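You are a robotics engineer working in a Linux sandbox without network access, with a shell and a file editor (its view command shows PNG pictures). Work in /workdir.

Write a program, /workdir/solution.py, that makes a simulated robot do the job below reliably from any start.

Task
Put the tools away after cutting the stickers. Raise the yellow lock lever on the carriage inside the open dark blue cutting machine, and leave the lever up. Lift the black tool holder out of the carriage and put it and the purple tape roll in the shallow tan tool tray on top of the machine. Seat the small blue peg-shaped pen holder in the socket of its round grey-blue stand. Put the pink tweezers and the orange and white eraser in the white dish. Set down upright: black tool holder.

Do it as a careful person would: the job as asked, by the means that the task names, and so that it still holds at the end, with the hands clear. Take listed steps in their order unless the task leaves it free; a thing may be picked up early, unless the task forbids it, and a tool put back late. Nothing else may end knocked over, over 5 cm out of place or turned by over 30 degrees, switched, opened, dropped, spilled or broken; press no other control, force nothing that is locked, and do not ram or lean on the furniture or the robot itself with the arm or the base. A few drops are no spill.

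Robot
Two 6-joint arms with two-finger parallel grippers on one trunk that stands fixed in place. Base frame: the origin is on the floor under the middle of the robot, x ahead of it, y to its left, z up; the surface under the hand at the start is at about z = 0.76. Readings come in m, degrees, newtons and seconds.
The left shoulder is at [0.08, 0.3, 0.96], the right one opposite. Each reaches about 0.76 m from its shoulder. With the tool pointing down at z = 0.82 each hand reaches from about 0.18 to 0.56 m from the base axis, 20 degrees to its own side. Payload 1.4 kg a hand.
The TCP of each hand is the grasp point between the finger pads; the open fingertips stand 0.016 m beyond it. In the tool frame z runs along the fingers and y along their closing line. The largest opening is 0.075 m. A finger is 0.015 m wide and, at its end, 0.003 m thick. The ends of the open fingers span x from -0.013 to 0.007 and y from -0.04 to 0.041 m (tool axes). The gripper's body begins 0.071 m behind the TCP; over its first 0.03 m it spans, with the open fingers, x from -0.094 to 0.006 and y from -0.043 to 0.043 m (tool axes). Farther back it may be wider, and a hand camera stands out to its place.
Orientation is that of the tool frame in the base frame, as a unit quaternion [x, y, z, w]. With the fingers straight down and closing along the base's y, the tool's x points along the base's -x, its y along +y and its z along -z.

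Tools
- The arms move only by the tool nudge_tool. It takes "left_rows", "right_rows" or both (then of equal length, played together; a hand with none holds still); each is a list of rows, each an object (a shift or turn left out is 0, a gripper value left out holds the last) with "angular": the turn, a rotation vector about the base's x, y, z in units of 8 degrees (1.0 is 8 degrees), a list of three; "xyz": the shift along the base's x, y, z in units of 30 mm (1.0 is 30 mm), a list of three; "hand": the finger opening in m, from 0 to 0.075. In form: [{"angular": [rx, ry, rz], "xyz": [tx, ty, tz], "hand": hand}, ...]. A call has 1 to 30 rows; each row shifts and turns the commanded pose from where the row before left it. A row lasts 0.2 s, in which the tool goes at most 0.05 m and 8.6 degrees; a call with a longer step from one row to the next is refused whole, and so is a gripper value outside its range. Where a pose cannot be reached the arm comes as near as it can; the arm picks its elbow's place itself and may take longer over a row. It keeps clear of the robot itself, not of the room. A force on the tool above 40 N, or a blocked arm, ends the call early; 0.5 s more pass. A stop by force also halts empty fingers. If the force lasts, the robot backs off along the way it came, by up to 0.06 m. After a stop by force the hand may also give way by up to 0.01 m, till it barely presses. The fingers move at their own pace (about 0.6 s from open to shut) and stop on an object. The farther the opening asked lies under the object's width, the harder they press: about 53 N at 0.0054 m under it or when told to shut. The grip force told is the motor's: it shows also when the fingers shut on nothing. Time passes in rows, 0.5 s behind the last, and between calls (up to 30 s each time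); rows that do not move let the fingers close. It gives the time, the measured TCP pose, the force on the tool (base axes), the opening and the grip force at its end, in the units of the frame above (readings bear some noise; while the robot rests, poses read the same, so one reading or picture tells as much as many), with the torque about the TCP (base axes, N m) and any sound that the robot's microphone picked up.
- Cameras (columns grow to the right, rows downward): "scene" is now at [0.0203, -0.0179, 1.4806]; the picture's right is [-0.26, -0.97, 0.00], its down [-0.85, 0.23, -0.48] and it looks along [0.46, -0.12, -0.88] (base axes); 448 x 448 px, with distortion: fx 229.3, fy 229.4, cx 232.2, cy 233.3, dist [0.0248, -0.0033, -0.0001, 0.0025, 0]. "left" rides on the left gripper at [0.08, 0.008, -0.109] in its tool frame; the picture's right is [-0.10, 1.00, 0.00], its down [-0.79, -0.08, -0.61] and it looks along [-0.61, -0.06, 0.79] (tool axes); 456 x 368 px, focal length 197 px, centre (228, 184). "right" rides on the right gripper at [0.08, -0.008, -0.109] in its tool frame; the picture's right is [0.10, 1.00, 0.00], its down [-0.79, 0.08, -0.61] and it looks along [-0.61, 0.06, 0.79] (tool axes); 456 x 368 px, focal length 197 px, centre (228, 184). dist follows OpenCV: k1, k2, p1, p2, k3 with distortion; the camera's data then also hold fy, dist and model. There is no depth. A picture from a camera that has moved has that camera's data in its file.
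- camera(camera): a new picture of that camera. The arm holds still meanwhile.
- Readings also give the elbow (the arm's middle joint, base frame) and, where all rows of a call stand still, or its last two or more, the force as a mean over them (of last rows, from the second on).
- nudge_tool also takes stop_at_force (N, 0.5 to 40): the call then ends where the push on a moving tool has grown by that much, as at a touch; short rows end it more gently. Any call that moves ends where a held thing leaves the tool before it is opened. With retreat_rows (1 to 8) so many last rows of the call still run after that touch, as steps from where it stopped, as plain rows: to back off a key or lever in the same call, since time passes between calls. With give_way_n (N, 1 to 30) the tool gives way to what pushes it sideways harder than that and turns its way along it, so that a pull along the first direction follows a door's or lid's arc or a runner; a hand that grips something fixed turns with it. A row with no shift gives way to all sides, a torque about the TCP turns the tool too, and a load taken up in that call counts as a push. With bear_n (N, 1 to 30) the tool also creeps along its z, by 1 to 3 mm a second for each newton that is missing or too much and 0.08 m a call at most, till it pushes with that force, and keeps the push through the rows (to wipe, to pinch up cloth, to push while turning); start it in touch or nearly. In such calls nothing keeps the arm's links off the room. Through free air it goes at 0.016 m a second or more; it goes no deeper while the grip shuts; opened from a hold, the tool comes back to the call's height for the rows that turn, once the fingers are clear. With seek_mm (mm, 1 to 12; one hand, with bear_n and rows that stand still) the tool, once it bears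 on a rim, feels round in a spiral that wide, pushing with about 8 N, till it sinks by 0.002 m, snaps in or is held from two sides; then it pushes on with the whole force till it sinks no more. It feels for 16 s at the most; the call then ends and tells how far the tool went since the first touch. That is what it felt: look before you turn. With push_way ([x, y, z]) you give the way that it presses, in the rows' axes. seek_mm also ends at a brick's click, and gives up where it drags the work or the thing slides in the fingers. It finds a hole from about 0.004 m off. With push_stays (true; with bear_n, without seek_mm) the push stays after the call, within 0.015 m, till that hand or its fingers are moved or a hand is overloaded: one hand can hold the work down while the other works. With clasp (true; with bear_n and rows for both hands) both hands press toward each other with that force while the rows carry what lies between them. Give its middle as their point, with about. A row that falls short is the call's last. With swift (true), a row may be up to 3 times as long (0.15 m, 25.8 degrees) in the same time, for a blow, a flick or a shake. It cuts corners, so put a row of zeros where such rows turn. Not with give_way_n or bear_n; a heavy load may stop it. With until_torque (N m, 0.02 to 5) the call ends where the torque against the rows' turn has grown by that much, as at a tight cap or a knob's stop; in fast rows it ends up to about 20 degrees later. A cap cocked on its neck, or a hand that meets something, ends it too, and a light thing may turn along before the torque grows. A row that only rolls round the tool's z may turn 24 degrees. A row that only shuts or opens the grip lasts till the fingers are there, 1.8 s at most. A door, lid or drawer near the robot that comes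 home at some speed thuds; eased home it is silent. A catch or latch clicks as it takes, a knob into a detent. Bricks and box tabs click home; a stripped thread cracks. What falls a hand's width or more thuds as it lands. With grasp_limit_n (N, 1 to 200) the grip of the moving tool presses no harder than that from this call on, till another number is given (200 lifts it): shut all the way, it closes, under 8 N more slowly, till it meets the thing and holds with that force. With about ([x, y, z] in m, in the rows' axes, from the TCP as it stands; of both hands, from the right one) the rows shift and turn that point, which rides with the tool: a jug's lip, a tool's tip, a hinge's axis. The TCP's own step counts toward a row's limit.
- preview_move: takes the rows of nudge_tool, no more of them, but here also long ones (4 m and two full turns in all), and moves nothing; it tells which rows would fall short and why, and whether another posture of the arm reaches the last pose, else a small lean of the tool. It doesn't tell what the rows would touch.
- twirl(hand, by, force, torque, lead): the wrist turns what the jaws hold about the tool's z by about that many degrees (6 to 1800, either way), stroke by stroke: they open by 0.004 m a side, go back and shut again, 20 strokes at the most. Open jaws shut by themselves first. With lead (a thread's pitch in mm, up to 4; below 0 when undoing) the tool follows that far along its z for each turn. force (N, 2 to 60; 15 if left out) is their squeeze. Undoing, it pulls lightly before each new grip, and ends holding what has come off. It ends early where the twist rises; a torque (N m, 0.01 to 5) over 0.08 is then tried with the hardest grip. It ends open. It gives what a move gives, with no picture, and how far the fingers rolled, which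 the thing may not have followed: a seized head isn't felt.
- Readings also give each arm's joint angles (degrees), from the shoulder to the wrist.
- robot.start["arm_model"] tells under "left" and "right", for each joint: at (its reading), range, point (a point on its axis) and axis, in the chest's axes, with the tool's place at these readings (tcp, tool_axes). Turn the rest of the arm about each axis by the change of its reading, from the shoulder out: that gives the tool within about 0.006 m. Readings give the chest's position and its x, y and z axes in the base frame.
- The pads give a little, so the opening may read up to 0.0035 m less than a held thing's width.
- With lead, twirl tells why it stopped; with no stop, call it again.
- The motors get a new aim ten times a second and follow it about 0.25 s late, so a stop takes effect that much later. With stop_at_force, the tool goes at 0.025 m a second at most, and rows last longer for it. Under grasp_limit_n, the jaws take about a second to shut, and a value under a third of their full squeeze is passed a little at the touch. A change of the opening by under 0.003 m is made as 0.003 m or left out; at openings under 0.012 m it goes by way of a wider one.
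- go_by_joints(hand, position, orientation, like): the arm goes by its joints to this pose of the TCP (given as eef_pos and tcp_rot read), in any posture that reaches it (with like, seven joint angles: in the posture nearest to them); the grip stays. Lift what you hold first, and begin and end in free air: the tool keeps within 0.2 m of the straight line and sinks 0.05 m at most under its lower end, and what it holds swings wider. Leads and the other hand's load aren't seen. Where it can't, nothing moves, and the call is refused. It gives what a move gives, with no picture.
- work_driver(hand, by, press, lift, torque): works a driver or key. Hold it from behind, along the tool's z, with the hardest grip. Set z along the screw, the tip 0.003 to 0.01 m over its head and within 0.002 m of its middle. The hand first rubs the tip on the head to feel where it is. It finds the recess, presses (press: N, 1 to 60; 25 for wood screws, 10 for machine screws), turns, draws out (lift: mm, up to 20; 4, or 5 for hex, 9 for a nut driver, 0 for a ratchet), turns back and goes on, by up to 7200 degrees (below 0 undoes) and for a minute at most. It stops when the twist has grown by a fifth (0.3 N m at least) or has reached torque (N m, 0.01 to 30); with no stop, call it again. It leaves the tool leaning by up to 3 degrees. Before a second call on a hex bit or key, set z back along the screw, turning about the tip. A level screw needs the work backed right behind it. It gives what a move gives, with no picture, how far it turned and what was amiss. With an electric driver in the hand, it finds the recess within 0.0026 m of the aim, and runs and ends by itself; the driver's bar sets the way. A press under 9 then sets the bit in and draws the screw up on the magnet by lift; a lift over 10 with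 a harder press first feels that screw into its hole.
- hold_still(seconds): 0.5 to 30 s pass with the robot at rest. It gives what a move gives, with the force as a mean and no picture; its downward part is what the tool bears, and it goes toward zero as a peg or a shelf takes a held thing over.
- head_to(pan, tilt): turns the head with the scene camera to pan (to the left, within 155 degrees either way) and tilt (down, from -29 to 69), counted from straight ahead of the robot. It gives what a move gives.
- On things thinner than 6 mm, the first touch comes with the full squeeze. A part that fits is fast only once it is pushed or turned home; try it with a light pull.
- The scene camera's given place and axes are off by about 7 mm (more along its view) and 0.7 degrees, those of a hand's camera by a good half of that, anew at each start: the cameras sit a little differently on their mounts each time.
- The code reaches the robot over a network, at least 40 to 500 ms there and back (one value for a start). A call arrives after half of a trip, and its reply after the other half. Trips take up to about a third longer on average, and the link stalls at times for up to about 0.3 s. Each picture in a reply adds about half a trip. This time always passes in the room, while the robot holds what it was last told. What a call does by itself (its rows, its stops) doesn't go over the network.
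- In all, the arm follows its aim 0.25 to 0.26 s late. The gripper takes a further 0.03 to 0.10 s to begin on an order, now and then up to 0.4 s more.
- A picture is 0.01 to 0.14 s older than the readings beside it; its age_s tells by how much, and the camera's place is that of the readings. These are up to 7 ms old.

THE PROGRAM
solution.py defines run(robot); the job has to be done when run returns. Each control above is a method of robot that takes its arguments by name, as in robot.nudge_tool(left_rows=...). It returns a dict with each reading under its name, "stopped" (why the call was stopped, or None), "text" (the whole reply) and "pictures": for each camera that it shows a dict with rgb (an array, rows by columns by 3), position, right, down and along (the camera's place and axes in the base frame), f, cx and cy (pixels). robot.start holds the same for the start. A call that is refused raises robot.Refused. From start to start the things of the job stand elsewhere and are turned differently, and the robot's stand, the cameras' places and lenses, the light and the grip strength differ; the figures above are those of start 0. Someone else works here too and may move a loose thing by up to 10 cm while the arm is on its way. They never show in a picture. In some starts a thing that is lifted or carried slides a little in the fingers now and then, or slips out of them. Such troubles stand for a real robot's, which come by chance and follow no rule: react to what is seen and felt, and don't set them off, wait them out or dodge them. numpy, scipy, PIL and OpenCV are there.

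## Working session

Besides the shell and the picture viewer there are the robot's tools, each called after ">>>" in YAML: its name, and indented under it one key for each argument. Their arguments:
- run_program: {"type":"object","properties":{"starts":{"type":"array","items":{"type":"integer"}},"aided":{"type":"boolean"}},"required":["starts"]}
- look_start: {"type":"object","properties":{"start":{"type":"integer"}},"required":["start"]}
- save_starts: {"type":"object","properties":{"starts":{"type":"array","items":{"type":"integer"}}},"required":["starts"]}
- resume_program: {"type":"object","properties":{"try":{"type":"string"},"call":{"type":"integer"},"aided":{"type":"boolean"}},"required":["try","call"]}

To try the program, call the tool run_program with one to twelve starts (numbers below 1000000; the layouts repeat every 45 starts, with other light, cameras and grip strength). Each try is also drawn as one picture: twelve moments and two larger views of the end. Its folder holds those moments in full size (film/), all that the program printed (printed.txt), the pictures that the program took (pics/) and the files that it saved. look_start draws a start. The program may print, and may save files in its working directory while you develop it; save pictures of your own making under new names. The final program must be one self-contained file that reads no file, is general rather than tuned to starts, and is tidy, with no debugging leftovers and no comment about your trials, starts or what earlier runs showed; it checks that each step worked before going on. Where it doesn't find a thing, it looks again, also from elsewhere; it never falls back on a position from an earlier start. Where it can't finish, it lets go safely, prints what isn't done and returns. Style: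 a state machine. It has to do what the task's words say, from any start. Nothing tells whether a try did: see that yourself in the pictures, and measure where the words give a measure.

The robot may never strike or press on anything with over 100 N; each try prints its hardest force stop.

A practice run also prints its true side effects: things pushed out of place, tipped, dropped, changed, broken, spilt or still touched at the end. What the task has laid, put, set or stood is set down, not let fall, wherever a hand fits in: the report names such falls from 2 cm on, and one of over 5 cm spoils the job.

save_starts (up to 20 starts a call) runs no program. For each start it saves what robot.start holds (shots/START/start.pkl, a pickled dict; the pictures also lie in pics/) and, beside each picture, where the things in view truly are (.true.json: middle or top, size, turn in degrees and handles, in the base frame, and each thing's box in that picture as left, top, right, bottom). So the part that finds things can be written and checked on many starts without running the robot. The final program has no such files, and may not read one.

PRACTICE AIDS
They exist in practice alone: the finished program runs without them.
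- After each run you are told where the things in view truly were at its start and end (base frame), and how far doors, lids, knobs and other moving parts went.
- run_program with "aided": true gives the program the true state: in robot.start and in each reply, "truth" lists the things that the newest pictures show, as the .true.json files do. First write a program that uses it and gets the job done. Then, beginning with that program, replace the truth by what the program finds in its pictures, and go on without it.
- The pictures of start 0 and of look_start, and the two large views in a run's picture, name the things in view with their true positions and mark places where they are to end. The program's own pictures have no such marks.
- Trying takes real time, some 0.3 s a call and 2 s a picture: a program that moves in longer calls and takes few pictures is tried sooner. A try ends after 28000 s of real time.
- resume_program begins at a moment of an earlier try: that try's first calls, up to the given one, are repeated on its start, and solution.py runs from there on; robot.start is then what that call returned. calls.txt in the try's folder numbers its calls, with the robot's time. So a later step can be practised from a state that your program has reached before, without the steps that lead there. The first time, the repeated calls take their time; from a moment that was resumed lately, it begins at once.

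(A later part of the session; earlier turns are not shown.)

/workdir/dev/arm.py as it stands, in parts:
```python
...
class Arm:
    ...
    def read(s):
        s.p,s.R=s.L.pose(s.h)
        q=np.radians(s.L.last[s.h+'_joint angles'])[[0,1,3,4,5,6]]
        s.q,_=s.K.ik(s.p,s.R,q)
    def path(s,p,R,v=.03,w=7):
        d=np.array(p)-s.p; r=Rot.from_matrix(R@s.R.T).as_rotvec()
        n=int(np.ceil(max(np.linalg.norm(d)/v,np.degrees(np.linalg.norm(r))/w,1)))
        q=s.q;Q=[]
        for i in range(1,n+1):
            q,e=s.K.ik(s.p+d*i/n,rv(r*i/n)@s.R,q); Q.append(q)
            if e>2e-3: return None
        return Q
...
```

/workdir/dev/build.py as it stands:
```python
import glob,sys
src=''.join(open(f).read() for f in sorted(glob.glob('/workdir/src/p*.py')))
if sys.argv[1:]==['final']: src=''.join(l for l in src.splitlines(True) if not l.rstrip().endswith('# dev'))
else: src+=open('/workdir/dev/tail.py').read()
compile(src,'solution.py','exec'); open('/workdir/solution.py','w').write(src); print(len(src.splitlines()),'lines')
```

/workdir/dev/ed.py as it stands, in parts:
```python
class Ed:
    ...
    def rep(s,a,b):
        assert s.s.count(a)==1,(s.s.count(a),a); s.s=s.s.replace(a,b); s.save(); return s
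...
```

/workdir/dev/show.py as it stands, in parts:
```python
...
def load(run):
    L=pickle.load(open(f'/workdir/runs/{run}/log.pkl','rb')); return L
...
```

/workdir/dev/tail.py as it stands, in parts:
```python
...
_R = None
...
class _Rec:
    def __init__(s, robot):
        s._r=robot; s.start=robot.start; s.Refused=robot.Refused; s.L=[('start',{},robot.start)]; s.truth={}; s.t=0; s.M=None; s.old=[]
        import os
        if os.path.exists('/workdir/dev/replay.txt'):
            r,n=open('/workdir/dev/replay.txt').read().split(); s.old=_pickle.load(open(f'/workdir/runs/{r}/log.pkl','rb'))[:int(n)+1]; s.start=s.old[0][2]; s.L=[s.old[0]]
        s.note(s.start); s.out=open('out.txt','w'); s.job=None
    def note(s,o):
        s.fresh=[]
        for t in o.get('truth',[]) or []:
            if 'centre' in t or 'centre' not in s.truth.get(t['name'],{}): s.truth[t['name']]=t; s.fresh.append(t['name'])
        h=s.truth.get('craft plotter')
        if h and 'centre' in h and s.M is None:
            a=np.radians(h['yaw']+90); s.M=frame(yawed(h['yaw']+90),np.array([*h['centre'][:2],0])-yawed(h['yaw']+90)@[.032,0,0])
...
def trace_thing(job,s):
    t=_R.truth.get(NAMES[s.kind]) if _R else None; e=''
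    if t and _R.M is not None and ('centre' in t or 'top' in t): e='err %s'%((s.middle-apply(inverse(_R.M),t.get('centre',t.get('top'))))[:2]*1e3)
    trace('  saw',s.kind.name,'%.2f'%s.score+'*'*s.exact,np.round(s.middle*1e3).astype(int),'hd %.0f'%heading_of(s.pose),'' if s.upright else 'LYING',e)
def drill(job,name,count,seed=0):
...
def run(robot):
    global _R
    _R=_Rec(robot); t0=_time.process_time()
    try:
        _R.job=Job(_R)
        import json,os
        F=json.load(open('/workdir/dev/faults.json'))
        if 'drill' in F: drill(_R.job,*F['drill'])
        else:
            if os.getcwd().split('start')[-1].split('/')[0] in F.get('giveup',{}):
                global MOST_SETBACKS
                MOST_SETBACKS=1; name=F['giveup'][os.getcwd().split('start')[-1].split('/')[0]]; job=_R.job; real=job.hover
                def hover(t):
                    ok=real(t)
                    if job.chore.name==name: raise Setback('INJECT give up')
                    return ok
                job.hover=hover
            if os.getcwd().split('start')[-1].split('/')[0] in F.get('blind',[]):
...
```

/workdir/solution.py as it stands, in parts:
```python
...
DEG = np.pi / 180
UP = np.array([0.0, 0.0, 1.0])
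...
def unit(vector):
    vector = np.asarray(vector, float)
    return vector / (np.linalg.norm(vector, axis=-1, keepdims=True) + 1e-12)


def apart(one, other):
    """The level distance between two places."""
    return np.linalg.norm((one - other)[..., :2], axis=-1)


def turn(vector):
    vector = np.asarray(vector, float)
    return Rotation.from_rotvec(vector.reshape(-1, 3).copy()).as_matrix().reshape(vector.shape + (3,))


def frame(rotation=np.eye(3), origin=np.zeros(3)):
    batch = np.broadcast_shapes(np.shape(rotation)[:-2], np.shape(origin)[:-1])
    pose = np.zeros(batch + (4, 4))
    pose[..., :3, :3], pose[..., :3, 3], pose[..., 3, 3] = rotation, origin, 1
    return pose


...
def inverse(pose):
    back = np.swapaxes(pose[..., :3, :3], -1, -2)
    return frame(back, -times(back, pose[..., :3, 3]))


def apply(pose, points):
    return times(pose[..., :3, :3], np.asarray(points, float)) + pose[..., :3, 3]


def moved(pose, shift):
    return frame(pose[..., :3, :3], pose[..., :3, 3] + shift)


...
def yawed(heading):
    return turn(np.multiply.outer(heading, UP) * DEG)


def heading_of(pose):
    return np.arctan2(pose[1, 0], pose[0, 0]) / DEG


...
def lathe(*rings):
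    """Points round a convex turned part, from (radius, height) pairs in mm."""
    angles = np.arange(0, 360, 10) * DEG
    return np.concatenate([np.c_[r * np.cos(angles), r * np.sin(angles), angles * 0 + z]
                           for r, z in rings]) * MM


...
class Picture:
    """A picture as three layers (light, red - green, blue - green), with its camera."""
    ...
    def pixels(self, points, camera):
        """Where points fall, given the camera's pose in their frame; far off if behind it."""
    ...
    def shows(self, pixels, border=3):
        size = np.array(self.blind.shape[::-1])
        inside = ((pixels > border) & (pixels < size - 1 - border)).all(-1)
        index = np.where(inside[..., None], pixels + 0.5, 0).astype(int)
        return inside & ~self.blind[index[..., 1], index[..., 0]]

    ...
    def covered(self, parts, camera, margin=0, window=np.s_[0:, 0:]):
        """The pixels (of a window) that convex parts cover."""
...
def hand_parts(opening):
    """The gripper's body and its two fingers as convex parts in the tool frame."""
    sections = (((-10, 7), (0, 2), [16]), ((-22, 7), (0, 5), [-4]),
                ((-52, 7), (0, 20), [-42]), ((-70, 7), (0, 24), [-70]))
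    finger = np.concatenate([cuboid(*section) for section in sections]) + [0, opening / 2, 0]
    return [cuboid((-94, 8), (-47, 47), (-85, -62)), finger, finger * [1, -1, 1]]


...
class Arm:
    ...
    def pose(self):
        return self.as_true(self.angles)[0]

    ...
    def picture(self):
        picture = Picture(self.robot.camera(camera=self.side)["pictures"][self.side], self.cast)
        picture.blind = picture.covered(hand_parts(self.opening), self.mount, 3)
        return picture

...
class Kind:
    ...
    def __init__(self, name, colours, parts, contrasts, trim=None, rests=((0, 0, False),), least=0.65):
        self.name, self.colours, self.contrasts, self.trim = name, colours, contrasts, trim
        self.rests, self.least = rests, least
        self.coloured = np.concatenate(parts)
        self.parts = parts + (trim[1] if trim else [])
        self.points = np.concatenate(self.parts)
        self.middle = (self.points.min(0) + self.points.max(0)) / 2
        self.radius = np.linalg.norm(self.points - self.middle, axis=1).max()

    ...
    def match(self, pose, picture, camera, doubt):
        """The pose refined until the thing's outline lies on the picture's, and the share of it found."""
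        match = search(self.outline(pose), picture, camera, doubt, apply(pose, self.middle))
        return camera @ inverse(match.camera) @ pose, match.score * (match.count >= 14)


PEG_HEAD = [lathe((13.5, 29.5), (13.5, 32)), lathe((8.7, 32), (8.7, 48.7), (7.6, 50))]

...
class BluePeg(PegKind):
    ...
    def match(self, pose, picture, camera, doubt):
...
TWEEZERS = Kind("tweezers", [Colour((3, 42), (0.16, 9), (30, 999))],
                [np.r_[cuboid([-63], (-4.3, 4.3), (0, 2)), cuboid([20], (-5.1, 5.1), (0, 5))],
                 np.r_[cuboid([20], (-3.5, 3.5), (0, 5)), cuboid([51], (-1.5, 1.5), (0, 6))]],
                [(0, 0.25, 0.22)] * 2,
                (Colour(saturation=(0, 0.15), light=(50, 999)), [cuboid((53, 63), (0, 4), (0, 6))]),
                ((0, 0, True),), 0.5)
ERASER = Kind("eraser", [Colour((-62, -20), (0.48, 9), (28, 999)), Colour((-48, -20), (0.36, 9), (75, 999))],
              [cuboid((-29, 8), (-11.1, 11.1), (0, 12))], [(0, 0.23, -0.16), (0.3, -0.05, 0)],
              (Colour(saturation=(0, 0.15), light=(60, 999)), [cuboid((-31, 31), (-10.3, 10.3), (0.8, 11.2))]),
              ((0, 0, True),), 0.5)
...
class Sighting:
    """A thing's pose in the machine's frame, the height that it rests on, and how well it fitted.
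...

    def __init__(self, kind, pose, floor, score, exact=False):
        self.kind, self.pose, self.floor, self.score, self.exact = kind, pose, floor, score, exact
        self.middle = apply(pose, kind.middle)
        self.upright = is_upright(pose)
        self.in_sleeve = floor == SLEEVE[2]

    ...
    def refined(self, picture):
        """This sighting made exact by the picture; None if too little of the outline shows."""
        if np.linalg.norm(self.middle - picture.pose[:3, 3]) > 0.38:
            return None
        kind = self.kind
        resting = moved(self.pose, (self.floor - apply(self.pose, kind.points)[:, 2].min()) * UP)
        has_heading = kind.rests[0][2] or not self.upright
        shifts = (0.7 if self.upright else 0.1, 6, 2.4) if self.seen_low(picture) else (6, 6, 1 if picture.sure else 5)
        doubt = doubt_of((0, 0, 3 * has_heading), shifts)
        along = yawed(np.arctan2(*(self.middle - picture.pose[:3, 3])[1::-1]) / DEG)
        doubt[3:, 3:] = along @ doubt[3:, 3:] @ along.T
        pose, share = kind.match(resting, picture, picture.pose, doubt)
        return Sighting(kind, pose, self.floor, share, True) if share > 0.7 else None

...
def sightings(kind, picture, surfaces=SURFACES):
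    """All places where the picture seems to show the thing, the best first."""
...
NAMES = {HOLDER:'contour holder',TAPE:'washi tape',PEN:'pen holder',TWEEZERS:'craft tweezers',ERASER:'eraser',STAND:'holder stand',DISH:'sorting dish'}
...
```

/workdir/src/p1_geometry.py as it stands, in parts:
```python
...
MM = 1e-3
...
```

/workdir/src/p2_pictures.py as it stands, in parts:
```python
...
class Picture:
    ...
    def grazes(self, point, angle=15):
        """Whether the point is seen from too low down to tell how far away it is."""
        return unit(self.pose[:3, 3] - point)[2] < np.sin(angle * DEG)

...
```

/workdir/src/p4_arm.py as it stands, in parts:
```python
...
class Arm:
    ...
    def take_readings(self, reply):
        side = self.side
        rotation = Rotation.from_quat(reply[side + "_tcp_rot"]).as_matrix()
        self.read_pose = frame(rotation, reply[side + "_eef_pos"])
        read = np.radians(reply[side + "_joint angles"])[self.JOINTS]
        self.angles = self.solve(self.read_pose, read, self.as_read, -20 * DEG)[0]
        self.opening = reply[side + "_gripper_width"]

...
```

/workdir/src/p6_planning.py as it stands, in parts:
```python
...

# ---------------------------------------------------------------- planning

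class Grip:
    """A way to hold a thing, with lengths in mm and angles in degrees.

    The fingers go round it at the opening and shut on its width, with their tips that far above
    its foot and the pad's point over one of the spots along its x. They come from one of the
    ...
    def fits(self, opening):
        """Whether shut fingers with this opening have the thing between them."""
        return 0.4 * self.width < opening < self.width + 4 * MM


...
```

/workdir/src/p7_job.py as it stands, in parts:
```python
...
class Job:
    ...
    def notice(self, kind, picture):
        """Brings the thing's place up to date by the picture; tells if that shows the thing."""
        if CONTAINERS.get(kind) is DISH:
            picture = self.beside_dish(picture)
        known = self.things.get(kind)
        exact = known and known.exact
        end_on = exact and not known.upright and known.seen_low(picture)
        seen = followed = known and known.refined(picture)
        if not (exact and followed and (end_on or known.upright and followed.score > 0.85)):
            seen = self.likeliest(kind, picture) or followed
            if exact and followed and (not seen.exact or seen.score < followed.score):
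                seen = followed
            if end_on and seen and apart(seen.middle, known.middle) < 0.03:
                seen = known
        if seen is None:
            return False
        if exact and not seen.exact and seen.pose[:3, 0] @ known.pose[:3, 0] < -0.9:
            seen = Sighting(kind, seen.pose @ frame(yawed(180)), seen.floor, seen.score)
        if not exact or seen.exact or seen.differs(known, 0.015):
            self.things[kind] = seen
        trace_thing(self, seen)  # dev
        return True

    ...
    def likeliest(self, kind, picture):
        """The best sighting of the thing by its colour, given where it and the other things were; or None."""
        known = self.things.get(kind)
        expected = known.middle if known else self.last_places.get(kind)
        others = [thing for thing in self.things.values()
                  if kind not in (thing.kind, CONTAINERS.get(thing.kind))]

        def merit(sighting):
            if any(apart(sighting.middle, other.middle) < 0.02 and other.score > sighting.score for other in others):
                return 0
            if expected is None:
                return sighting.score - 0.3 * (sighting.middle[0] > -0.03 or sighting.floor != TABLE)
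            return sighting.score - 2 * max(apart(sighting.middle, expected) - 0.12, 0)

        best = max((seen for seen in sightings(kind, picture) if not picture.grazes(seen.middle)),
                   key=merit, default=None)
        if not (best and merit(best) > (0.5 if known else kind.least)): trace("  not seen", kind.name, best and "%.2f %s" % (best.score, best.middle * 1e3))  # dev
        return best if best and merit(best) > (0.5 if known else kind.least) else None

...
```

```bash
cd /workdir && python - <<'E'
import sys
s=open('dev/tail.py').read()
if 'midway' not in s:
    s=s.replace("""        s.note(s.start); s.out=open""","""        import json
        s.midway=json.load(open('/workdir/dev/faults.json')).get('midway')
        if s.midway:
            s.start=_pickle.load(open(f'/workdir/shots/{s.midway}/start.pkl','rb')); s.L=[('start',{},s.start)]; s.note(robot.start)
        s.note(s.start); s.out=open""")
    s=s.replace("""        if 'drill' in F: drill""","""        if _R.midway:
            for a in _R.job.arms: a.take_readings(robot.start); a.command=a.seen_at=a.angles
        if 'drill' in F: drill""")
    open('dev/tail.py','w').write(s)
E
echo '{"midway":210,"drill":["tweezers",0]}' > dev/faults.json; python dev/build.py; grep -h "closed" runs/04[05]*/out.txt runs/03[5-9]*/out.txt | awk '$4<13 {print $4}' | sort -n | tr '\n' ' '; sed -n 126,140p runs/044_start210/calls.txt | tr '\n' ';'
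```

```text
2216 lines
0.0 0.0 0.0 0.0 0.0 0.0 0.0 8.6 9.1 9.1 9.1 9.1 9.1 9.1 9.1 9.2 9.2 9.2 9.2 9.2 9.2 9.2 9.2 9.2 9.2 9.2 9.2 9.2 9.2 9.3 9.3 9.3 9.3 9.3 9.3 9.3 9.3 9.3 9.4 9.4 9.4 9.4 9.4 9.5 126 267.4 s camera;127 268.8 s nudge_tool;128 270.6 s nudge_tool;129 270.8 s camera;130 272.8 s nudge_tool;131 274.6 s nudge_tool;132 276.1 s nudge_tool;133 277.1 s nudge_tool;134 278.3 s nudge_tool;135 280.7 s nudge_tool;136 283.1 s nudge_tool;137 289.8 s nudge_tool;138 292.2 s nudge_tool;139 293.3 s head_to;140 293.4 s camera;
```

>>> resume_program:
  try: "runs/044_start210"
  call: 138
  aided: true

```text
start 210: the program ran to its end; ended at 707 s after 171 calls; force stops 0; side effects: none; picture: runs/047_start210/film.png
truly, at the start (base frame, m): washi tape middle [0.411, 0.407, 0.767], turned 32.0 degrees; plotter tool tray top [0.653, 0.1, 0.886], turned -90.0 degrees; holder lock lever middle [0.578, -0.004, 0.84], turned to 0.0 degrees (shut 0.0, open 75.0); contour holder middle [0.579, 0.01, 0.829], turned -90.0 degrees; pen holder middle [0.387, 0.316, 0.785], turned -117.0 degrees; holder stand top [0.34, 0.1, 0.764], turned -90.0 degrees; sorting dish middle [0.445, -0.366, 0.781], turned 175.0 degrees; eraser middle [0.327, -0.38, 0.766], turned 102.0 degrees; tweezer leg middle [0.344, -0.138, 0.765], turned to -0.0 degrees (shut 0.0, open 3.0); holder stand middle [0.34, 0.1, 0.775], turned -90.0 degrees; home key middle [0.621, -0.182, 0.91], slid to -0.0 (shut 0.0, open 0.002); start key middle [0.621, -0.14, 0.91], slid to -0.0 (shut 0.0, open 0.002); notebook cover middle [0.612, -0.458, 0.772], turned to -0.0 degrees (shut 0.0, open 180.0); flowered notebook middle [0.612, -0.458, 0.765], turned -104.0 degrees; feed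 key middle [0.621, -0.098, 0.91], slid to -0.0 (shut 0.0, open 0.002); plotter control panel middle [0.653, -0.126, 0.911], turned to 12.0 degrees (shut 12.0, open 62.0)
truly, at the end (base frame, m): washi tape middle [0.651, 0.071, 0.893], turned 16.0 degrees; plotter tool tray top [0.653, 0.1, 0.886], turned -90.0 degrees; contour holder middle [0.651, 0.171, 0.911], turned -128.0 degrees; pen holder middle [0.341, 0.1, 0.789], turned -97.0 degrees; holder stand top [0.341, 0.1, 0.764], turned -90.0 degrees; craft tweezers middle [0.356, -0.13, 0.765], turned 70.0 degrees; sorting dish middle [0.445, -0.366, 0.781], turned 175.0 degrees; eraser middle [0.327, -0.38, 0.766], turned 102.0 degrees; data lead connector middle [0.557, 0.564, 0.764], turned 117.0 degrees
truly, parts that move: holder lock lever turns from 0 (shut) to 75 (open) degrees: 0 at the start, 0 to 75 on the way, 75 at the end; tweezer leg turns from 0 (shut) to 3 (open) degrees: -0 at the start, -0 to 3.2 on the way, -0 at the end; home key slides from 0 (shut) to 2 (open) mm: -0 at the start, -0 to -0 on the way, -0 at the end; start key slides from 0 (shut) to 2 (open) mm: -0 at the start, -0 to -0 on the way, -0 at the end; notebook cover turns from 0 (shut) to 180 (open) degrees: -0 at the start, -0 to -0 on the way, -0 at the end; feed key slides from 0 (shut) to 2 (open) mm: -0 at the start, -0 to -0 on the way, -0 at the end; plotter control panel turns from 12 (shut) to 62 (open) degrees: 12 at the start, 12 to 12 on the way, 12 at the end; plotter front cover turns from 0 (shut) to 120 (open) degrees: 119.6 at the start, 119.6 to 119.6 on the way, 119.6 at the end
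Setback: someone has moved the tweezers
Setback: someone has moved the tweezers
Setback: the fingers did not get the tweezers
Setback: someone has moved the tweezers
Setback: can't pin down the place of the tweezers
Setback: someone has moved the tweezers
Setback: someone has moved the tweezers
Setback: the fingers did not get the tweezers
Not done: putting the tweezers in the dish.
```

```bash
cd /workdir && grep -v "look\|travelled\|stretch" runs/047_start210/out.txt | cut -c1-150 | head -90
```

```text
  0    0 == prepare None
 12  326 == survey None
 14  328   saw dish 0.95 [-136 -367  780] hd 0  
 14  328   not seen tweezers None
 16  330   not seen tweezers None
 18  332   not seen tweezers None
 20  334   not seen tweezers None
 22  337   not seen tweezers None
 22  337 == choose None
 22  337 == approach tweezers
 22  337 == hunt tweezers
 26  349   saw dish 0.86 [-134 -364  780] hd 0  
 26  349   not seen tweezers 0.45 [-232.5 -131.3  763. ]
 29  361   saw dish 0.97 [-132 -363  780] hd 0  
 29  361   not seen tweezers 0.42 [  46.7 -414.5  763. ]
 33  377   saw dish 0.70 [-134 -362  780] hd 0  
 33  377   saw tweezers 0.59 [-231 -127  763] hd 77  
 33  377 == approach tweezers
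 38  399   saw tweezers 0.61* [-237 -137  763] hd -105  err [ -3.5 -10.2]
 38  399 costs [2.9]
 38  399 plan right 3:75/32
 40  404   saw tweezers 0.76 [-239 -135  763] hd -103  err [-4.7 -7.7]
 40  404 == grasp tweezers
 43  407   saw tweezers 0.64 [-233 -111  763] hd -104  err [ 0.8 16.4]
 43  407 SETBACK someone has moved the tweezers
 43  407 == recover tweezers
 44  410 == survey tweezers
 48  420   saw dish 0.94 [-135 -367  780] hd 0  err [-1.3 -1.5]
 48  420   not seen tweezers 0.31 [  25.1 -410.6  763. ]
 48  420 == choose tweezers
 48  420 == approach tweezers
 52  434   saw tweezers 0.78* [-237 -137  763] hd -105  err [ -3.  -10.1]
 52  434 costs [3.1]
 52  434 plan right 3:75/32
 54  439   saw tweezers 0.77 [-238 -132  763] hd -103  err [-4.3 -4.6]
 54  439 == grasp tweezers
 57  443   saw tweezers 0.62 [-233 -109  763] hd -104  err [ 0.9 17.7]
 57  443 SETBACK someone has moved the tweezers
 57  443 == recover tweezers
 58  446 == survey tweezers
 62  455   saw dish 0.95 [-135 -368  780] hd 0  err [-1.5 -1.8]
 62  455   not seen tweezers None
 62  455 == choose tweezers
 62  455 == approach tweezers
 66  469   saw tweezers 0.76* [-237 -137  763] hd -105  err [ -2.9 -10.3]
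 66  469 costs [3.0]
 66  469 plan right 3:75/32
 68  474   saw tweezers 0.76 [-239 -133  763] hd -103  err [-4.5 -5.5]
 68  474 == grasp tweezers
 71  478   not seen tweezers 0.49 [-235.7 -117.6  763. ]
 77  486   sink [ 0.4 -0.4 -0.   0.3  0.3  3.9]
 78  487   closing [ 0.7 -0.6 -0.6 -0.9 -1.1  2.8]
 79  489   closed 1.1 [ 0.9 -0.5 -0.6 -1.1 -1.   2.7]
 80  490 SETBACK the fingers did not get the tweezers
 80  490 == recover tweezers
 81  492 == survey tweezers
 85  503   saw dish 0.95 [-135 -368  780] hd 0  err [-1.2 -1.6]
 85  503   not seen tweezers None
 85  503 == choose tweezers
 85  503 == approach tweezers
 89  516   saw tweezers 0.87* [-232 -138  763] hd -107  err [ -3.5 -10.1]
 89  516 plan right 6:73/32
 91  519   saw tweezers 0.71 [-234 -137  763] hd -105  err [-6.4 -9. ]
 91  519 == grasp tweezers
 94  523   saw tweezers 0.61 [-228 -113  763] hd -105  err [-0.2 14.9]
 94  523 SETBACK someone has moved the tweezers
 94  523 == recover tweezers
 95  526 == survey tweezers
 99  536   saw dish 0.95 [-135 -368  780] hd 0  err [-1.4 -1.7]
 99  536   not seen tweezers None
 99  536 == choose tweezers
 99  536 == approach tweezers
103  549   saw tweezers 0.65* [-231 -136  763] hd -108  err [-2.8 -7.9]
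103  549 costs [5.8]
103  549 plan right 6:72/8
105  554   saw tweezers 0.56 [-221  -92  763] hd -107  err [ 7.3 36.2]
105  554 costs [9.5]
105  554 plan right 9:73/38
107  558   saw tweezers 0.52 [-238 -152  763] hd 74  err [-10.1 -23.6]
107  558 costs [5.8]
107  558 plan right 6:74/32
109  562   saw tweezers 0.68 [-235 -139  763] hd -105  err [ -7.  -11.3]
109  562 costs [6.1]
109  562 plan right 6:75/32
111  566   saw tweezers 0.68 [-231 -123  763] hd 75  err [-2.7  5.1]
111  566 SETBACK can't pin down the place of the tweezers
111  566 == recover tweezers
112  568 == survey tweezers
116  578   saw dish 0.94 [-135 -368  780] hd 0  err [-1.2 -1.7]
116  578   not seen tweezers None
```

```bash
cd /workdir && grep -n "\.kind\b" src/*.py | cut -c1-170; sed -n 1,245p src/p2_pictures.py
```

```text
src/p4_arm.py:181:            picture.blind |= picture.covered(self.load.kind.parts, inverse(self.load.pose) @ self.mount, 4)
src/p5_things.py:147:        self.kind, self.pose, self.floor, self.score, self.exact = kind, pose, floor, score, exact
src/p5_things.py:160:        kind = self.kind
src/p6_planning.py:30:    if sighting.kind is DISH:
src/p6_planning.py:34:    for part in sighting.kind.parts:
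src/p6_planning.py:123:        self.kind, self.grip, self.pose = kind, grip, pose
src/p6_planning.py:126:        points = apply(self.pose, self.kind.points[::1 + len(self.kind.points) // 40])
src/p6_planning.py:190:    others = [thing for thing in things.values() if thing.kind is not kind]
src/p6_planning.py:192:             if all(apart(other.middle, spot) > other.kind.radius + kind.radius + 0.03 for other in others)]
src/p6_planning.py:277:    body = np.linspace(sighting.kind.points, sighting.kind.points * [0, 1, 1], 4).reshape(-1, 3)
src/p6_planning.py:281:    spot, heading, lean = np.array(list(product(DRAG_SPOTS[sighting.kind], range(0, 360, 15), range(-45, 50, 10)))).T
src/p6_planning.py:288:        raise Setback(f"there is no way to get at the {sighting.kind.name}")
src/p6_planning.py:325:        options += [Plan(arm, grip.tools[i], Load(sighting.kind, grip, grip.holds[i]), costs[i])
src/p7_job.py:427:                  if kind not in (thing.kind, CONTAINERS.get(thing.kind))]
src/p7_job.py:453:        return self.things[earlier.kind].differs(earlier, tolerance)
src/p7_job.py:510:                + [row for thing in things if thing.kind not in left_out for row in prisms(thing)])


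# ---------------------------------------------------------------- pictures

def colour_cast(rgb):
    """The camera's gain in each colour, from the bright parts of a picture that have its prevailing tint."""
    pixels = np.asarray(rgb, float).reshape(-1, 3) + 1
    pixels = pixels[pixels.max(1) < 250]
    light = pixels.mean(1)
    shares = pixels / light[:, None]
    prevailing = np.median(shares[light >= np.percentile(light, 75)], axis=0)
    grey = np.ptp(shares / prevailing, axis=1) < 0.25
    return np.median(shares[grey & (light >= np.percentile(light[grey], 60))], axis=0)


def sample(image, pixels):
    flat = pixels.reshape(-1, 2).astype(np.float32)
    grid = np.r_[flat, np.zeros((1024 - len(flat) % 1024, 2), np.float32)].reshape(-1, 1024, 2)
    values = cv2.remap(image, grid, None, cv2.INTER_LINEAR, borderMode=cv2.BORDER_REPLICATE)
    depth = image.shape[2:]
    return values.reshape(-1, *depth)[:len(flat)].reshape(pixels.shape[:-1] + depth)


class Picture:
    """A picture as three layers (light, red - green, blue - green), with its camera."""

    def __init__(self, shot, cast):
        rgb = (np.asarray(shot["rgb"]) / cast).astype(np.float32)
        self.layers = np.dstack([rgb.mean(2), rgb[..., 0] - rgb[..., 1], rgb[..., 2] - rgb[..., 1]])
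        axes = Rotation.from_matrix(np.c_[shot["right"], shot["down"], shot["along"]])
        self.pose = frame(axes.as_matrix(), shot["position"])
        self.focal = np.array([shot["f"], shot.get("fy", shot["f"])])
        self.centre = np.array([shot["cx"], shot["cy"]]) - 0.5
        self.distortion = np.array(shot.get("dist", np.zeros(5)), float)
        self.blind = np.zeros(rgb.shape[:2], bool)
        self.sure = True

    def pixels(self, points, camera):
        """Where points fall, given the camera's pose in their frame; far off if behind it."""
        local = (points - camera[:3, 3]) @ camera[:3, :3]
        flat = np.clip(local[..., :2] / np.maximum(local[..., 2:], 1e-4), -3, 3)
        if self.distortion.any():
            k1, k2, p1, p2, k3 = self.distortion
            x, y = np.moveaxis(np.clip(flat, -1.6, 1.6), -1, 0)
            r = x * x + y * y
            radial = 1 + r * (k1 + r * (k2 + r * k3))
            flat = np.stack([x * radial + 2 * p1 * x * y + p2 * (r + 2 * x * x),
                             y * radial + 2 * p2 * x * y + p1 * (r + 2 * y * y)], -1)
        return flat * self.focal + self.centre

    def hits(self, pixel, height):
        """Where the ray through a pixel meets a level plane."""
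        flat = cv2.undistortPoints(np.float64([[(pixel - self.centre) / self.focal]]), np.eye(3), self.distortion)
        ray = self.pose[:3, :3] @ np.r_[flat.ravel(), 1]
        distance = (height - self.pose[2, 3]) / (ray[2] or 1e-9)
        return self.pose[:3, 3] + ray * (distance if distance > 0 else 1e3)

    def shows(self, pixels, border=3):
        size = np.array(self.blind.shape[::-1])
        inside = ((pixels > border) & (pixels < size - 1 - border)).all(-1)
        index = np.where(inside[..., None], pixels + 0.5, 0).astype(int)
        return inside & ~self.blind[index[..., 1], index[..., 0]]

    def grazes(self, point, angle=15):
        """Whether the point is seen from too low down to tell how far away it is."""
        return unit(self.pose[:3, 3] - point)[2] < np.sin(angle * DEG)

    def covered(self, parts, camera, margin=0, window=np.s_[0:, 0:]):
        """The pixels (of a window) that convex parts cover."""
        mask = np.zeros(self.blind[window].shape, np.uint8)
        for part in parts:
            part = part[apply(inverse(camera), part)[:, 2] > 0.01]
            if len(part) > 2:
                pixels = self.pixels(part, camera) - [window[1].start, window[0].start]
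                cv2.fillConvexPoly(mask, cv2.convexHull(np.round(pixels * 8).astype(np.int32)), 1, shift=3)
        return cv2.dilate(mask, np.ones((2 * margin + 1,) * 2, np.uint8)) > 0

    def without(self, parts):
        """A copy that is blind where convex parts lie."""
        rest = copy(self)
        rest.blind = self.blind | self.covered(parts, self.pose, 2)
        return rest


class Edges:
    """Straight edges of a body, each with the contrast expected across it.

    A row holds both ends in mm, the contrast in the three layers, and 1 for a
    thin line or 0 for a step. The blocks are boxes that may hide the edges.
    """

    def __init__(self, rows, blocks=()):
        rows = np.array(rows, float)
        self.start, self.end = rows[:, :3] * MM, rows[:, 3:6] * MM
        self.contrast, self.thin = rows[:, 6:9], rows[:, 9] > 0
        self.blocks = np.reshape(blocks, (-1, 2, 3)) * MM

    def samples(self, picture, camera, gap):
        """Visible points about a gap (pixels) apart: edge numbers, places, normals in the picture."""
        points = np.linspace(self.start, self.end, 120, axis=1)
        pixels = picture.pixels(points, camera)
        steps = np.gradient(pixels, axis=1)
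        keep = picture.shows(pixels, 4)
        run = np.cumsum(np.linalg.norm(steps, axis=2) * keep, axis=1)
        keep &= np.diff((run / gap + 0.5).astype(int), axis=1, prepend=0) > 0
        edge, place = np.nonzero(keep)
        rays = points[edge, place] - camera[:3, 3]
        bounds = (self.blocks[:, :, None] - camera[:3, 3]) / np.where(rays == 0, 1e-9, rays)
        enter, leave = bounds.min(1).max(-1), bounds.max(1).min(-1)
        hidden = (enter < leave) & (leave > 0) & ((1 - enter) * np.linalg.norm(rays, axis=1) > 4 * MM)
        edge, place = edge[~hidden.any(0)], place[~hidden.any(0)]
        normals = unit(steps[edge, place])[:, ::-1] * [-1, 1]
        return edge, points[edge, place], normals, self.contrast[edge], self.thin[edge]


class Outline:
    """The outline of a thing made of convex parts, each with its contrast to what lies behind."""

    def __init__(self, parts, contrasts):
        self.parts, self.contrasts = parts, np.array(contrasts, float)

    def samples(self, picture, camera, gap):
        found, hulls = [], []
        for number, part in enumerate(self.parts):
            pixels = picture.pixels(part, camera).astype(np.float32)
            ring = cv2.convexHull(pixels, returnPoints=False)[:, 0]
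            hulls.append(pixels[ring])
            ring = np.r_[ring, ring[0]]
            steps = np.diff(pixels[ring], axis=0)
            run = np.r_[0, np.cumsum(np.linalg.norm(steps, axis=1))]
            for length in np.arange(gap / 4, run[-1], max(gap / 2, run[-1] / 50)):
                i = np.searchsorted(run, length) - 1
                share = (length - run[i]) / (run[i + 1] - run[i])
                point = part[ring[i]] + share * (part[ring[i + 1]] - part[ring[i]])
                found.append((number, *point, -steps[i, 1], steps[i, 0]))
        found = np.reshape(found, (-1, 6))
        pixels = picture.pixels(found[:, 1:4], camera)
        keep = picture.shows(pixels)
        for number, hull in enumerate(hulls):
            depth = np.array([cv2.pointPolygonTest(hull, tuple(p), True) for p in pixels])
            keep &= (found[:, 0] == number) | (depth < -0.7)
        found = found[keep]
        contrasts, points, inward = self.contrasts[found[:, 0].astype(int)], found[:, 1:4], unit(found[:, 4:])
        sector = (np.arctan2(*inward.T) / (45 * DEG) + 4).astype(int)
        # A colour bleeds beyond its outline by a third of a pixel.
        bleeding = 0.3 * (contrasts[:, 0] == 0) * apply(inverse(camera), points)[:, 2] / picture.focal[0]
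        points = points - bleeding[:, None] * inward @ camera[:3, :2].T
        return sector, points, inward, contrasts, np.zeros(len(found), bool)


def contrast_profiles(picture, pixels, normals, thin, reach):
    """The contrast in each layer, and the brightness, at half-pixel steps across edges."""
    offsets = np.arange(-reach - 4, reach + 4.01, 0.5)
    along = np.linspace(-2, 2, 5)[:, None] * (normals[:, ::-1] * [1, -1])[:, None, None]
    grid = pixels[:, None, None] + offsets[:, None, None] * normals[:, None, None] + along
    profile = sample(picture.layers, grid).mean(2)
    step = 4.5 * gaussian_filter1d(profile, 1.8, axis=1, order=1)
    line = -14 * gaussian_filter1d(profile, 2.6, axis=1, order=2, truncate=6)
    light = gaussian_filter1d(profile[..., 0], 5, axis=1) + 15
    return offsets, np.where(thin[:, None, None], line, step), light


def find_edges(body, picture, camera, reach):
    """Searches across the body's edges for the contrast that they should have."""
    edge, points, normals, contrast, thin = body.samples(picture, camera, 7)
    pixels = picture.pixels(points, camera)
    if not len(edge):
        return edge, points, pixels, normals, thin
    offsets, profile, light = contrast_profiles(picture, pixels, normals, thin, reach)
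    response = np.einsum("nok,nk->no", profile, contrast) / (contrast ** 2).sum(1)[:, None]
    before, peak, after = response[:, :-2], response[:, 1:-1], response[:, 2:]
    offsets, strength = offsets[1:-1], peak / light[:, 1:-1]
    fits = (peak > before) & (peak >= after) & (strength > 0.35) & (abs(offsets) <= reach)
    merit = fits * np.minimum(strength, 1) * np.exp(-0.5 * (offsets / reach) ** 2)
    exact = offsets + 0.25 * (before - after) / np.minimum(before - 2 * peak + after, -1e-6)
    best = np.arange(len(edge)), merit.argmax(1)
    return edge, points, pixels + exact[best][:, None] * normals, normals, fits[best]


class Match:
    """A camera pose in a body's frame, refined until the body's edges lie on the picture's.

    The pose is sought as a twist from the guess about the pivot; doubt is that
    twist's covariance. The score is the share of the visible edges that was found.
    """

    def __init__(self, body, picture, guess, doubt, pivot, twist=np.zeros(6), reaches=(5, 3, 2, 2)):
        self.twist, self.score, self.count = twist, 0.0, 0
        self.camera = twisted(guess, twist, pivot)
        trust = np.linalg.inv(doubt)
        for reach in reaches:
            edge, points, seen, normals, found = find_edges(body, picture, self.camera, reach)
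            if found.sum() < 8:
                return
            edge, points, seen, normals = edge[found], points[found], seen[found], normals[found]

            def misses(trial):
                return ((picture.pixels(points, twisted(guess, trial, pivot)) - seen) * normals).sum(1)

            for _ in range(3):
                miss = misses(self.twist)
                slope = np.array([misses(self.twist + d) - miss for d in np.eye(6) * 1e-5]).T / 1e-5
                weight = 1 / (0.4 ** 2 * (1 + np.bincount(edge)[edge] / 8) * (1 + (4 * miss / reach) ** 2))
                self.information = slope.T @ (weight[:, None] * slope)
                self.twist = self.twist - np.linalg.solve(self.information + trust,
                                                          slope.T @ (weight * miss) + trust @ self.twist)
            self.camera = twisted(guess, self.twist, pivot)
        self.count = int((abs(misses(self.twist)) < 1.2).sum())
        self.score = self.count / len(found)


def rough_twists(body, picture, guess, doubt, pivot):
    """A few distinct twists that lay the edges roughly right, by a shrinking random search."""
    edge, points, normals, contrast, thin = body.samples(picture, guess, 14)
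    if len(edge) < 8:
        return []
    random = np.random.default_rng(0)
    scale = np.linalg.cholesky(doubt).T
    weight = np.bincount(edge)[edge] ** -0.5
    contrast = contrast / (contrast ** 2).sum(1)[:, None]
    trials = np.r_[np.zeros((1, 6)), random.normal(size=(3000, 6))]
    for blur, step in ((2.5, 0.3), (1.8, 0.15), (1.2, 0.07), (1.0, 0)):
        twists = trials @ scale
        turned = np.einsum("kji,knj->kni", turn(twists[:, :3]), points - pivot - twists[:, None, 3:])
        pixels = picture.pixels(turned + pivot, guess)
        layers = cv2.GaussianBlur(picture.layers, (0, 0), blur)
        before, on, after = (sample(layers, pixels + s * (1.3 * blur + 0.5) * normals) for s in (-1, 0, 1))
        seen = np.where(thin[:, None], (2 * on - before - after) * 0.8 * blur, (after - before) * 1.1)
        response = (seen * contrast).sum(2) / ((before + on + after)[..., 0] / 3 + 15)
        merit = (np.clip(response, -0.3, 0.9) * picture.shows(pixels)) @ weight / weight.sum()
        trials = trials[np.argsort(0.003 * (trials ** 2).sum(1) - merit)]
        if step:
            trials = np.r_[trials[:60], np.repeat(trials[:60], 20, 0) + step * random.normal(size=(1200, 6))]
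    distinct = []
    for trial in trials[:400]:
        if len(distinct) < 4 and all(abs(trial - other).max() > 0.4 for other in distinct):
            distinct.append(trial)
    return [trial @ scale for trial in distinct]


def search(body, picture, guess, doubt, pivot):
    """The best match of a body that may lie many pixels from where it is expected."""
    twists = rough_twists(body, picture, guess, doubt, pivot) or [np.zeros(6)]
    return max((Match(body, picture, guess, doubt, pivot, twist) for twist in twists),
               key=lambda match: match.score * match.count)
```

```bash
cd /workdir && cat dev/ed.py && python - <<'E'
import sys
sys.path.insert(0,'dev')
from ed import Ed
e=Ed(5)
e.rep('''        self.rests, self.least = rests, least
        self.coloured''','''        self.rests, self.least, self.identity = rests, least, self
        self.coloured''')
e.rep('''PEG_HEAD = [lathe(''','''class OnEdge(Kind):
    """How a flat thing looks that has fallen on its long edge."""

    def __init__(self, flat):
        roll = frame(turn([90 * DEG, 0, 0]), [0, flat.middle[2], -flat.points[:, 1].min()])
        *parts, trim = (apply(roll, part) for part in flat.parts)
        super().__init__(flat.name, flat.colours, parts, flat.contrasts, (flat.trim[0], [trim]), flat.rests)
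        self.identity = flat


PEG_HEAD = [lathe(''')
e.rep('''              ((0, 0, True),), 0.5)

# Level''','''              ((0, 0, True),), 0.5)
ON_EDGE = {kind: OnEdge(kind) for kind in (TWEEZERS, ERASER)}

# Level''')
e.rep('''    def __init__(self, kind, pose, floor, score, exact=False):
        self.kind, self.pose, self.floor, self.score, self.exact = kind, pose, floor, score, exact
        self.middle = apply(pose, kind.middle)''','''    def __init__(self, shape, pose, floor, score, exact=False):
        self.shape, self.pose, self.floor, self.score, self.exact = shape, pose, floor, score, exact
        self.kind, self.middle = shape.identity, apply(pose, shape.middle)''')
e.rep('''        kind = self.kind
        resting = moved(self.pose, (self.floor - apply(self.pose, kind.points)[:, 2].min()) * UP)
        has_heading = kind.rests[0][2] or not self.upright''','''        resting = moved(self.pose, (self.floor - apply(self.pose, self.shape.points)[:, 2].min()) * UP)
        has_heading = self.shape.rests[0][2] or not self.upright''')
e.rep('''        pose, share = kind.match(resting, picture, picture.pose, doubt)
        return Sighting(kind, pose, self.floor, share, True) if share > 0.7 else None''','''        pose, share = self.shape.match(resting, picture, picture.pose, doubt)
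        return Sighting(self.shape, pose, self.floor, share, True) if share > 0.7 else None''')
E
python dev/build.py; cat > dev/t_edge.py <<'E'
import sys,pickle,numpy as np
sys.path.insert(0,'/workdir')
import solution as S
from solution import *
run,name=sys.argv[1],sys.argv[2]
kind={'t':TWEEZERS,'e':ERASER}[name]
L=pickle.load(open(f'/workdir/runs/{run}/log.pkl','rb'))
truth={};M=None
for i,(n,kw,o) in enumerate(L):
    if isinstance(o,str): continue
    for t in o.get('truth',[]) or []:
        if 'centre' in t: truth[t['name']]=t
    h=truth.get('craft plotter')
    if h and M is None: M=frame(yawed(h['yaw']+90),np.array([*h['centre'][:2],0])-yawed(h['yaw']+90)@[.032,0,0])
    if n!='camera' or 'est' not in o or o['est']['load'] or 'sure' not in o['est']: continue
    if len(sys.argv)>3 and not int(sys.argv[3])<=i<=int(sys.argv[4]): continue
    e=o['est']; p=Picture(o['pictures'][kw['camera']],e['cast']); p.blind=p.covered(hand_parts(e['opening']),e['mount'],3); p.pose=e['pose']@e['mount']; p.sure=e['sure']
    t=truth.get(NAMES[kind])
    if not t: continue
    c=apply(inverse(M),t['centre']); out=''
    if not p.shows(p.pixels(c[None],p.pose))[0]: continue
    for shape in (kind,ON_EDGE[kind]):
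        ss=[s for s in sightings(shape,p) if apart(s.middle,c)<.07]
        out+=' | '+('%.2f%s hd %4.0f err %s'%(ss[0].score,'*' if ss[0].exact else ' ',heading_of(ss[0].pose),(ss[0].middle-c)[:2]*1e3) if ss else '-').ljust(34)
    print(i,'d %.0f el %.0f'%(np.linalg.norm(c-p.pose[:3,3])*1e3,np.degrees(np.arcsin(unit(p.pose[:3,3]-c)[2]))),out)
E
python dev/t_edge.py 047_start210 t
```

```text
class Ed:
    def __init__(s,n):
        import glob; s.p=glob.glob(f'/workdir/src/p{n}_*.py')[0] if isinstance(n,int) else n; s.s=open(s.p).read()
    def rep(s,a,b):
        assert s.s.count(a)==1,(s.s.count(a),a); s.s=s.s.replace(a,b); s.save(); return s
    def between(s,a,b,new):
        i=s.s.index(a); j=s.s.index(b,i) if b else len(s.s); s.s=s.s[:i]+new+s.s[j:]; s.save(); return s
    def save(s): open(s.p,'w').write(s.s)
2226 linesTraceback (most recent call last):
  File "/workdir/dev/t_edge.py", line 20, in <module>
    c=apply(inverse(M),t['centre']); out=''
            ~~~~~~~^^^
  File "/workdir/solution.py", line 58, in inverse
    back = np.swapaxes(pose[..., :3, :3], -1, -2)
                       ~~~~^^^^^^^^^^^^^
TypeError: 'NoneType' object is not subscriptable
```

```bash
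cd /workdir && python - <<'E'
s=open('dev/t_edge.py').read()
s=s.replace("truth={};M=None\n","""truth={};M=None
for n,kw,o in L:
    for t in (o.get('truth',[]) or []) if not isinstance(o,str) else []:
        if t['name']=='craft plotter' and 'centre' in t and M is None: M=frame(yawed(t['yaw']+90),np.array([*t['centre'][:2],0])-yawed(t['yaw']+90)@[.032,0,0])
""")
open('dev/t_edge.py','w').write(s)
E
python dev/t_edge.py 047_start210 t; python dev/t_edge.py 045_start210 t;  python dev/t_edge.py 045_start210 e
```

```text
26 d 427 el 47  | 0.45  hd   74 err [ 1.5 -4.3]      | 0.49  hd   78 err [-1.1 -7.8]     
29 d 510 el 28  | -                                  | -                                 
33 d 552 el 34  | 0.59  hd   77 err [ 3.4 -0.3]      | 0.56  hd   76 err [2.2 4.3]       
38 d 294 el 54  | 0.61* hd -105 err [ -3.5 -10.2]    | 0.71* hd   76 err [-1.2  0.8]     
40 d 195 el 39  | 0.76  hd -103 err [-4.7 -7.7]      | 0.60  hd   76 err [-1.6 -0.3]     
43 d 173 el 29  | 0.64  hd   76 err [ 0.8 16.4]      | 0.64  hd   76 err [0.1 7.6]       
52 d 290 el 54  | 0.78* hd -105 err [ -3.  -10.1]    | 0.81* hd   76 err [-0.7  0.5]     
54 d 191 el 39  | 0.77  hd -103 err [-4.3 -4.6]      | 0.59  hd   75 err [-0.5  3. ]     
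57 d 171 el 30  | 0.62  hd   76 err [ 0.9 17.7]      | 0.65  hd   76 err [0.4 9.5]       
66 d 289 el 55  | 0.76* hd -105 err [ -2.9 -10.3]    | 0.82* hd   76 err [-0.6  0.8]     
68 d 191 el 39  | 0.76  hd -103 err [-4.5 -5.5]      | 0.59  hd   75 err [-0.7  1.8]     
71 d 170 el 30  | 0.49  hd   76 err [-1.7  9.4]      | 0.68  hd   78 err [-3.   0.5]     
89 d 304 el 52  | 0.67* hd -107 err [ -3.5 -10.2]    | 0.73* hd   74 err [-1.2  0. ]     
91 d 192 el 40  | 0.71  hd -105 err [-6.4 -9. ]      | 0.62  hd   76 err [-3.4 -1. ]     
94 d 169 el 30  | 0.61  hd   75 err [-0.2 14.9]      | 0.69  hd   75 err [-1.1  5.6]     
103 d 292 el 55  | 0.65* hd -108 err [-2.8 -7.9]      | 0.70* hd   74 err [-1.1  0.3]     
105 d 211 el 53  | 0.56  hd   74 err [ 7.3 36.2]      | 0.41  hd -106 err [ 3.9 26.2]     
107 d 166 el 41  | 0.52  hd   74 err [-10.1 -23.6]    | 0.76* hd   75 err [-11.  -30.3]   
109 d 194 el 39  | 0.68  hd -105 err [ -7.  -11.3]    | 0.60  hd   75 err [-3.5 -3.3]     
111 d 193 el 40  | 0.68  hd   75 err [-2.7  5.1]      | 0.63  hd   75 err [-3.3 -2.8]     
119 d 295 el 54  | 0.80* hd -107 err [ -3.5 -10.2]    | 0.76* hd   75 err [-1.6  1. ]     
121 d 191 el 40  | 0.71* hd -106 err [-4.9 -5.1]      | 0.60  hd   76 err [-3.3 -0.5]     
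124 d 166 el 30  | 0.58  hd   75 err [-0.8 13.9]      | 0.71  hd   75 err [-1.4  5.6]     
133 d 292 el 55  | 0.65* hd -108 err [ -3.6 -10.3]    | 0.72* hd   75 err [-1.5  0.8]     
135 d 213 el 52  | 0.32  hd   78 err [ 8.1 46.4]      | 0.31  hd  -98 err [ 4.6 37. ]     
137 d 301 el 52  | 0.63* hd -107 err [-3.6 -9.9]      | 0.70* hd   74 err [-0.8  1. ]     
141 d 185 el 45  | 0.54  hd   75 err [ 6.1 35.1]      | 0.44  hd -103 err [ 2.8 25.7]     
150 d 283 el 57  | 0.73* hd -108 err [ -3.6 -10.9]    | 0.78* hd   73 err [-0.9  0.1]     
152 d 213 el 52  | 0.38  hd   76 err [-6.9 -8. ]      | 0.42  hd -102 err [-10.  -16.3]   
154 d 301 el 52  | 0.51  hd   75 err [-0.1 -1.4]      | 0.73* hd   75 err [-1.2  1.4]     
158 d 184 el 45  | 0.41  hd   78 err [ 7.3 42.8]      | 0.35  hd -103 err [ 5.  32.6]     
103 d 565 el 19  | 0.71  hd   80 err [ 0.1 -4.1]      | 0.68  hd   80 err [-0.2  5.1]     
106 d 554 el 15  | 0.71  hd   81 err [ 0.7 -1.7]      | 0.70  hd   80 err [ 0.  10.6]     
131 d 435 el 34  | 0.72  hd -103 err [ -0.8 -11.1]    | 0.70  hd -101 err [-3.2 -6.5]     
138 d 366 el 60  | 0.87* hd -103 err [ -2.  -11.2]    | 0.75* hd -101 err [ -4.5 -11.6]   
140 d 199 el 43  | 0.85* hd   79 err [-0.3  0.9]      | 0.39  hd  -96 err [-4.1 -7.6]     
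142 d 184 el 48  | 0.78* hd   79 err [-0.3  0.9]      | 0.37  hd -102 err [-2.  -8.7]     
145 d 158 el 38  | 0.87* hd   79 err [-0.4  1.2]      | 0.42  hd   78 err [ 0.5 -5.2]     
163 d 276 el 50  | 0.84* hd   59 err [25.2 17.7]      | 0.55  hd   60 err [18.4  6.6]     
168 d 355 el 36  | 0.72  hd   72 err [42.1 -1.4]      | 0.75  hd   72 err [40.  -0.7]     
170 d 222 el 32  | 0.75* hd -107 err [ 39.7 -49. ]    | 0.82  hd   76 err [ 37.7 -27.5]   
173 d 204 el 23  | -                                  | -                                 
194 d 276 el 49  | 0.79* hd   70 err [28.3  2.9]      | 0.75* hd -109 err [ 17.7 -15.5]   
103 d 802 el 13  | 0.55  hd   99 err [  4.2 -29. ]    | 0.41  hd  108 err [ 1.3 -4. ]     
106 d 794 el 10  | 0.56  hd  -87 err [  8.3 -51. ]    | 0.42  hd   98 err [4.8 1.8]       
131 d 638 el 22  | 0.59  hd   99 err [  4.7 -19.1]    | 0.42  hd   87 err [ 3.6 -5.8]     
163 d 263 el 65  | 0.78  hd  106 err [-2.   0.8]      | 0.69  hd  111 err [-3.2 -1.4]     
168 d 298 el 53  | 0.94* hd  102 err [-0.1 -0. ]      | 0.79* hd  101 err [-3.8 -1. ]     
170 d 187 el 50  | 0.85* hd  102 err [-2.1 -7.9]      | 0.55  hd   87 err [-0.9 -4.2]     
173 d 159 el 42  | 0.77* hd  101 err [ -1.8 -11.5]    | 0.54  hd   92 err [-2.1 -5.1]     
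194 d 289 el 52  | 0.77  hd   50 err [24.2 20.4]      | 0.77  hd   63 err [19.5 21.1]     
```

```bash
cd /workdir && python - <<'E'
import sys
sys.path.insert(0,'dev')
from ed import Ed
e=Ed(6)
e.rep('''        """Whether shut fingers with this opening have the thing between them."""
        return 0.4 * self.width < opening < self.width + 4 * MM''','''        """Whether shut fingers with this opening have the thing between them, be it by its thinner side."""
        return 0.4 * self.width - PAD_GIVE < opening < self.width + 4 * MM''')
e.rep('''# ---------------------------------------------------------------- planning

class Grip:''','''# ---------------------------------------------------------------- planning

PAD_GIVE = 3.7 * MM


class Grip:''')
e=Ed(7)
e.rep('''seen = Sighting(kind, seen.pose @ frame(yawed(180)), seen.floor, seen.score)''','''seen = Sighting(seen.shape, seen.pose @ frame(yawed(180)), seen.floor, seen.score)''')
e.rep('''        best = max((seen for seen in sightings(kind, picture) if not picture.grazes(seen.middle)),
                   key=merit, default=None)
''','''        shapes = (kind, ON_EDGE[kind]) if kind in ON_EDGE and self.tries[kind] else (kind,)
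        best = max((seen for shape in shapes for seen in sightings(shape, picture) if not picture.grazes(seen.middle)),
                   key=lambda seen: merit(seen) + 0.2 * bool(known and known.exact and known.shape is seen.shape),
                   default=None)
''')
s=open('dev/tail.py').read()
s=s.replace("'' if s.upright else 'LYING',e)","'' if s.upright else 'LYING','' if s.shape is s.kind else 'EDGE',e)")
s=s.replace("        if 'drill' in F: drill","        if _R.midway: _R.job.tries.update([TWEEZERS,ERASER])\n        if 'drill' in F: drill")
open('dev/tail.py','w').write(s)
E
python dev/build.py
```

```text
2232 lines
```

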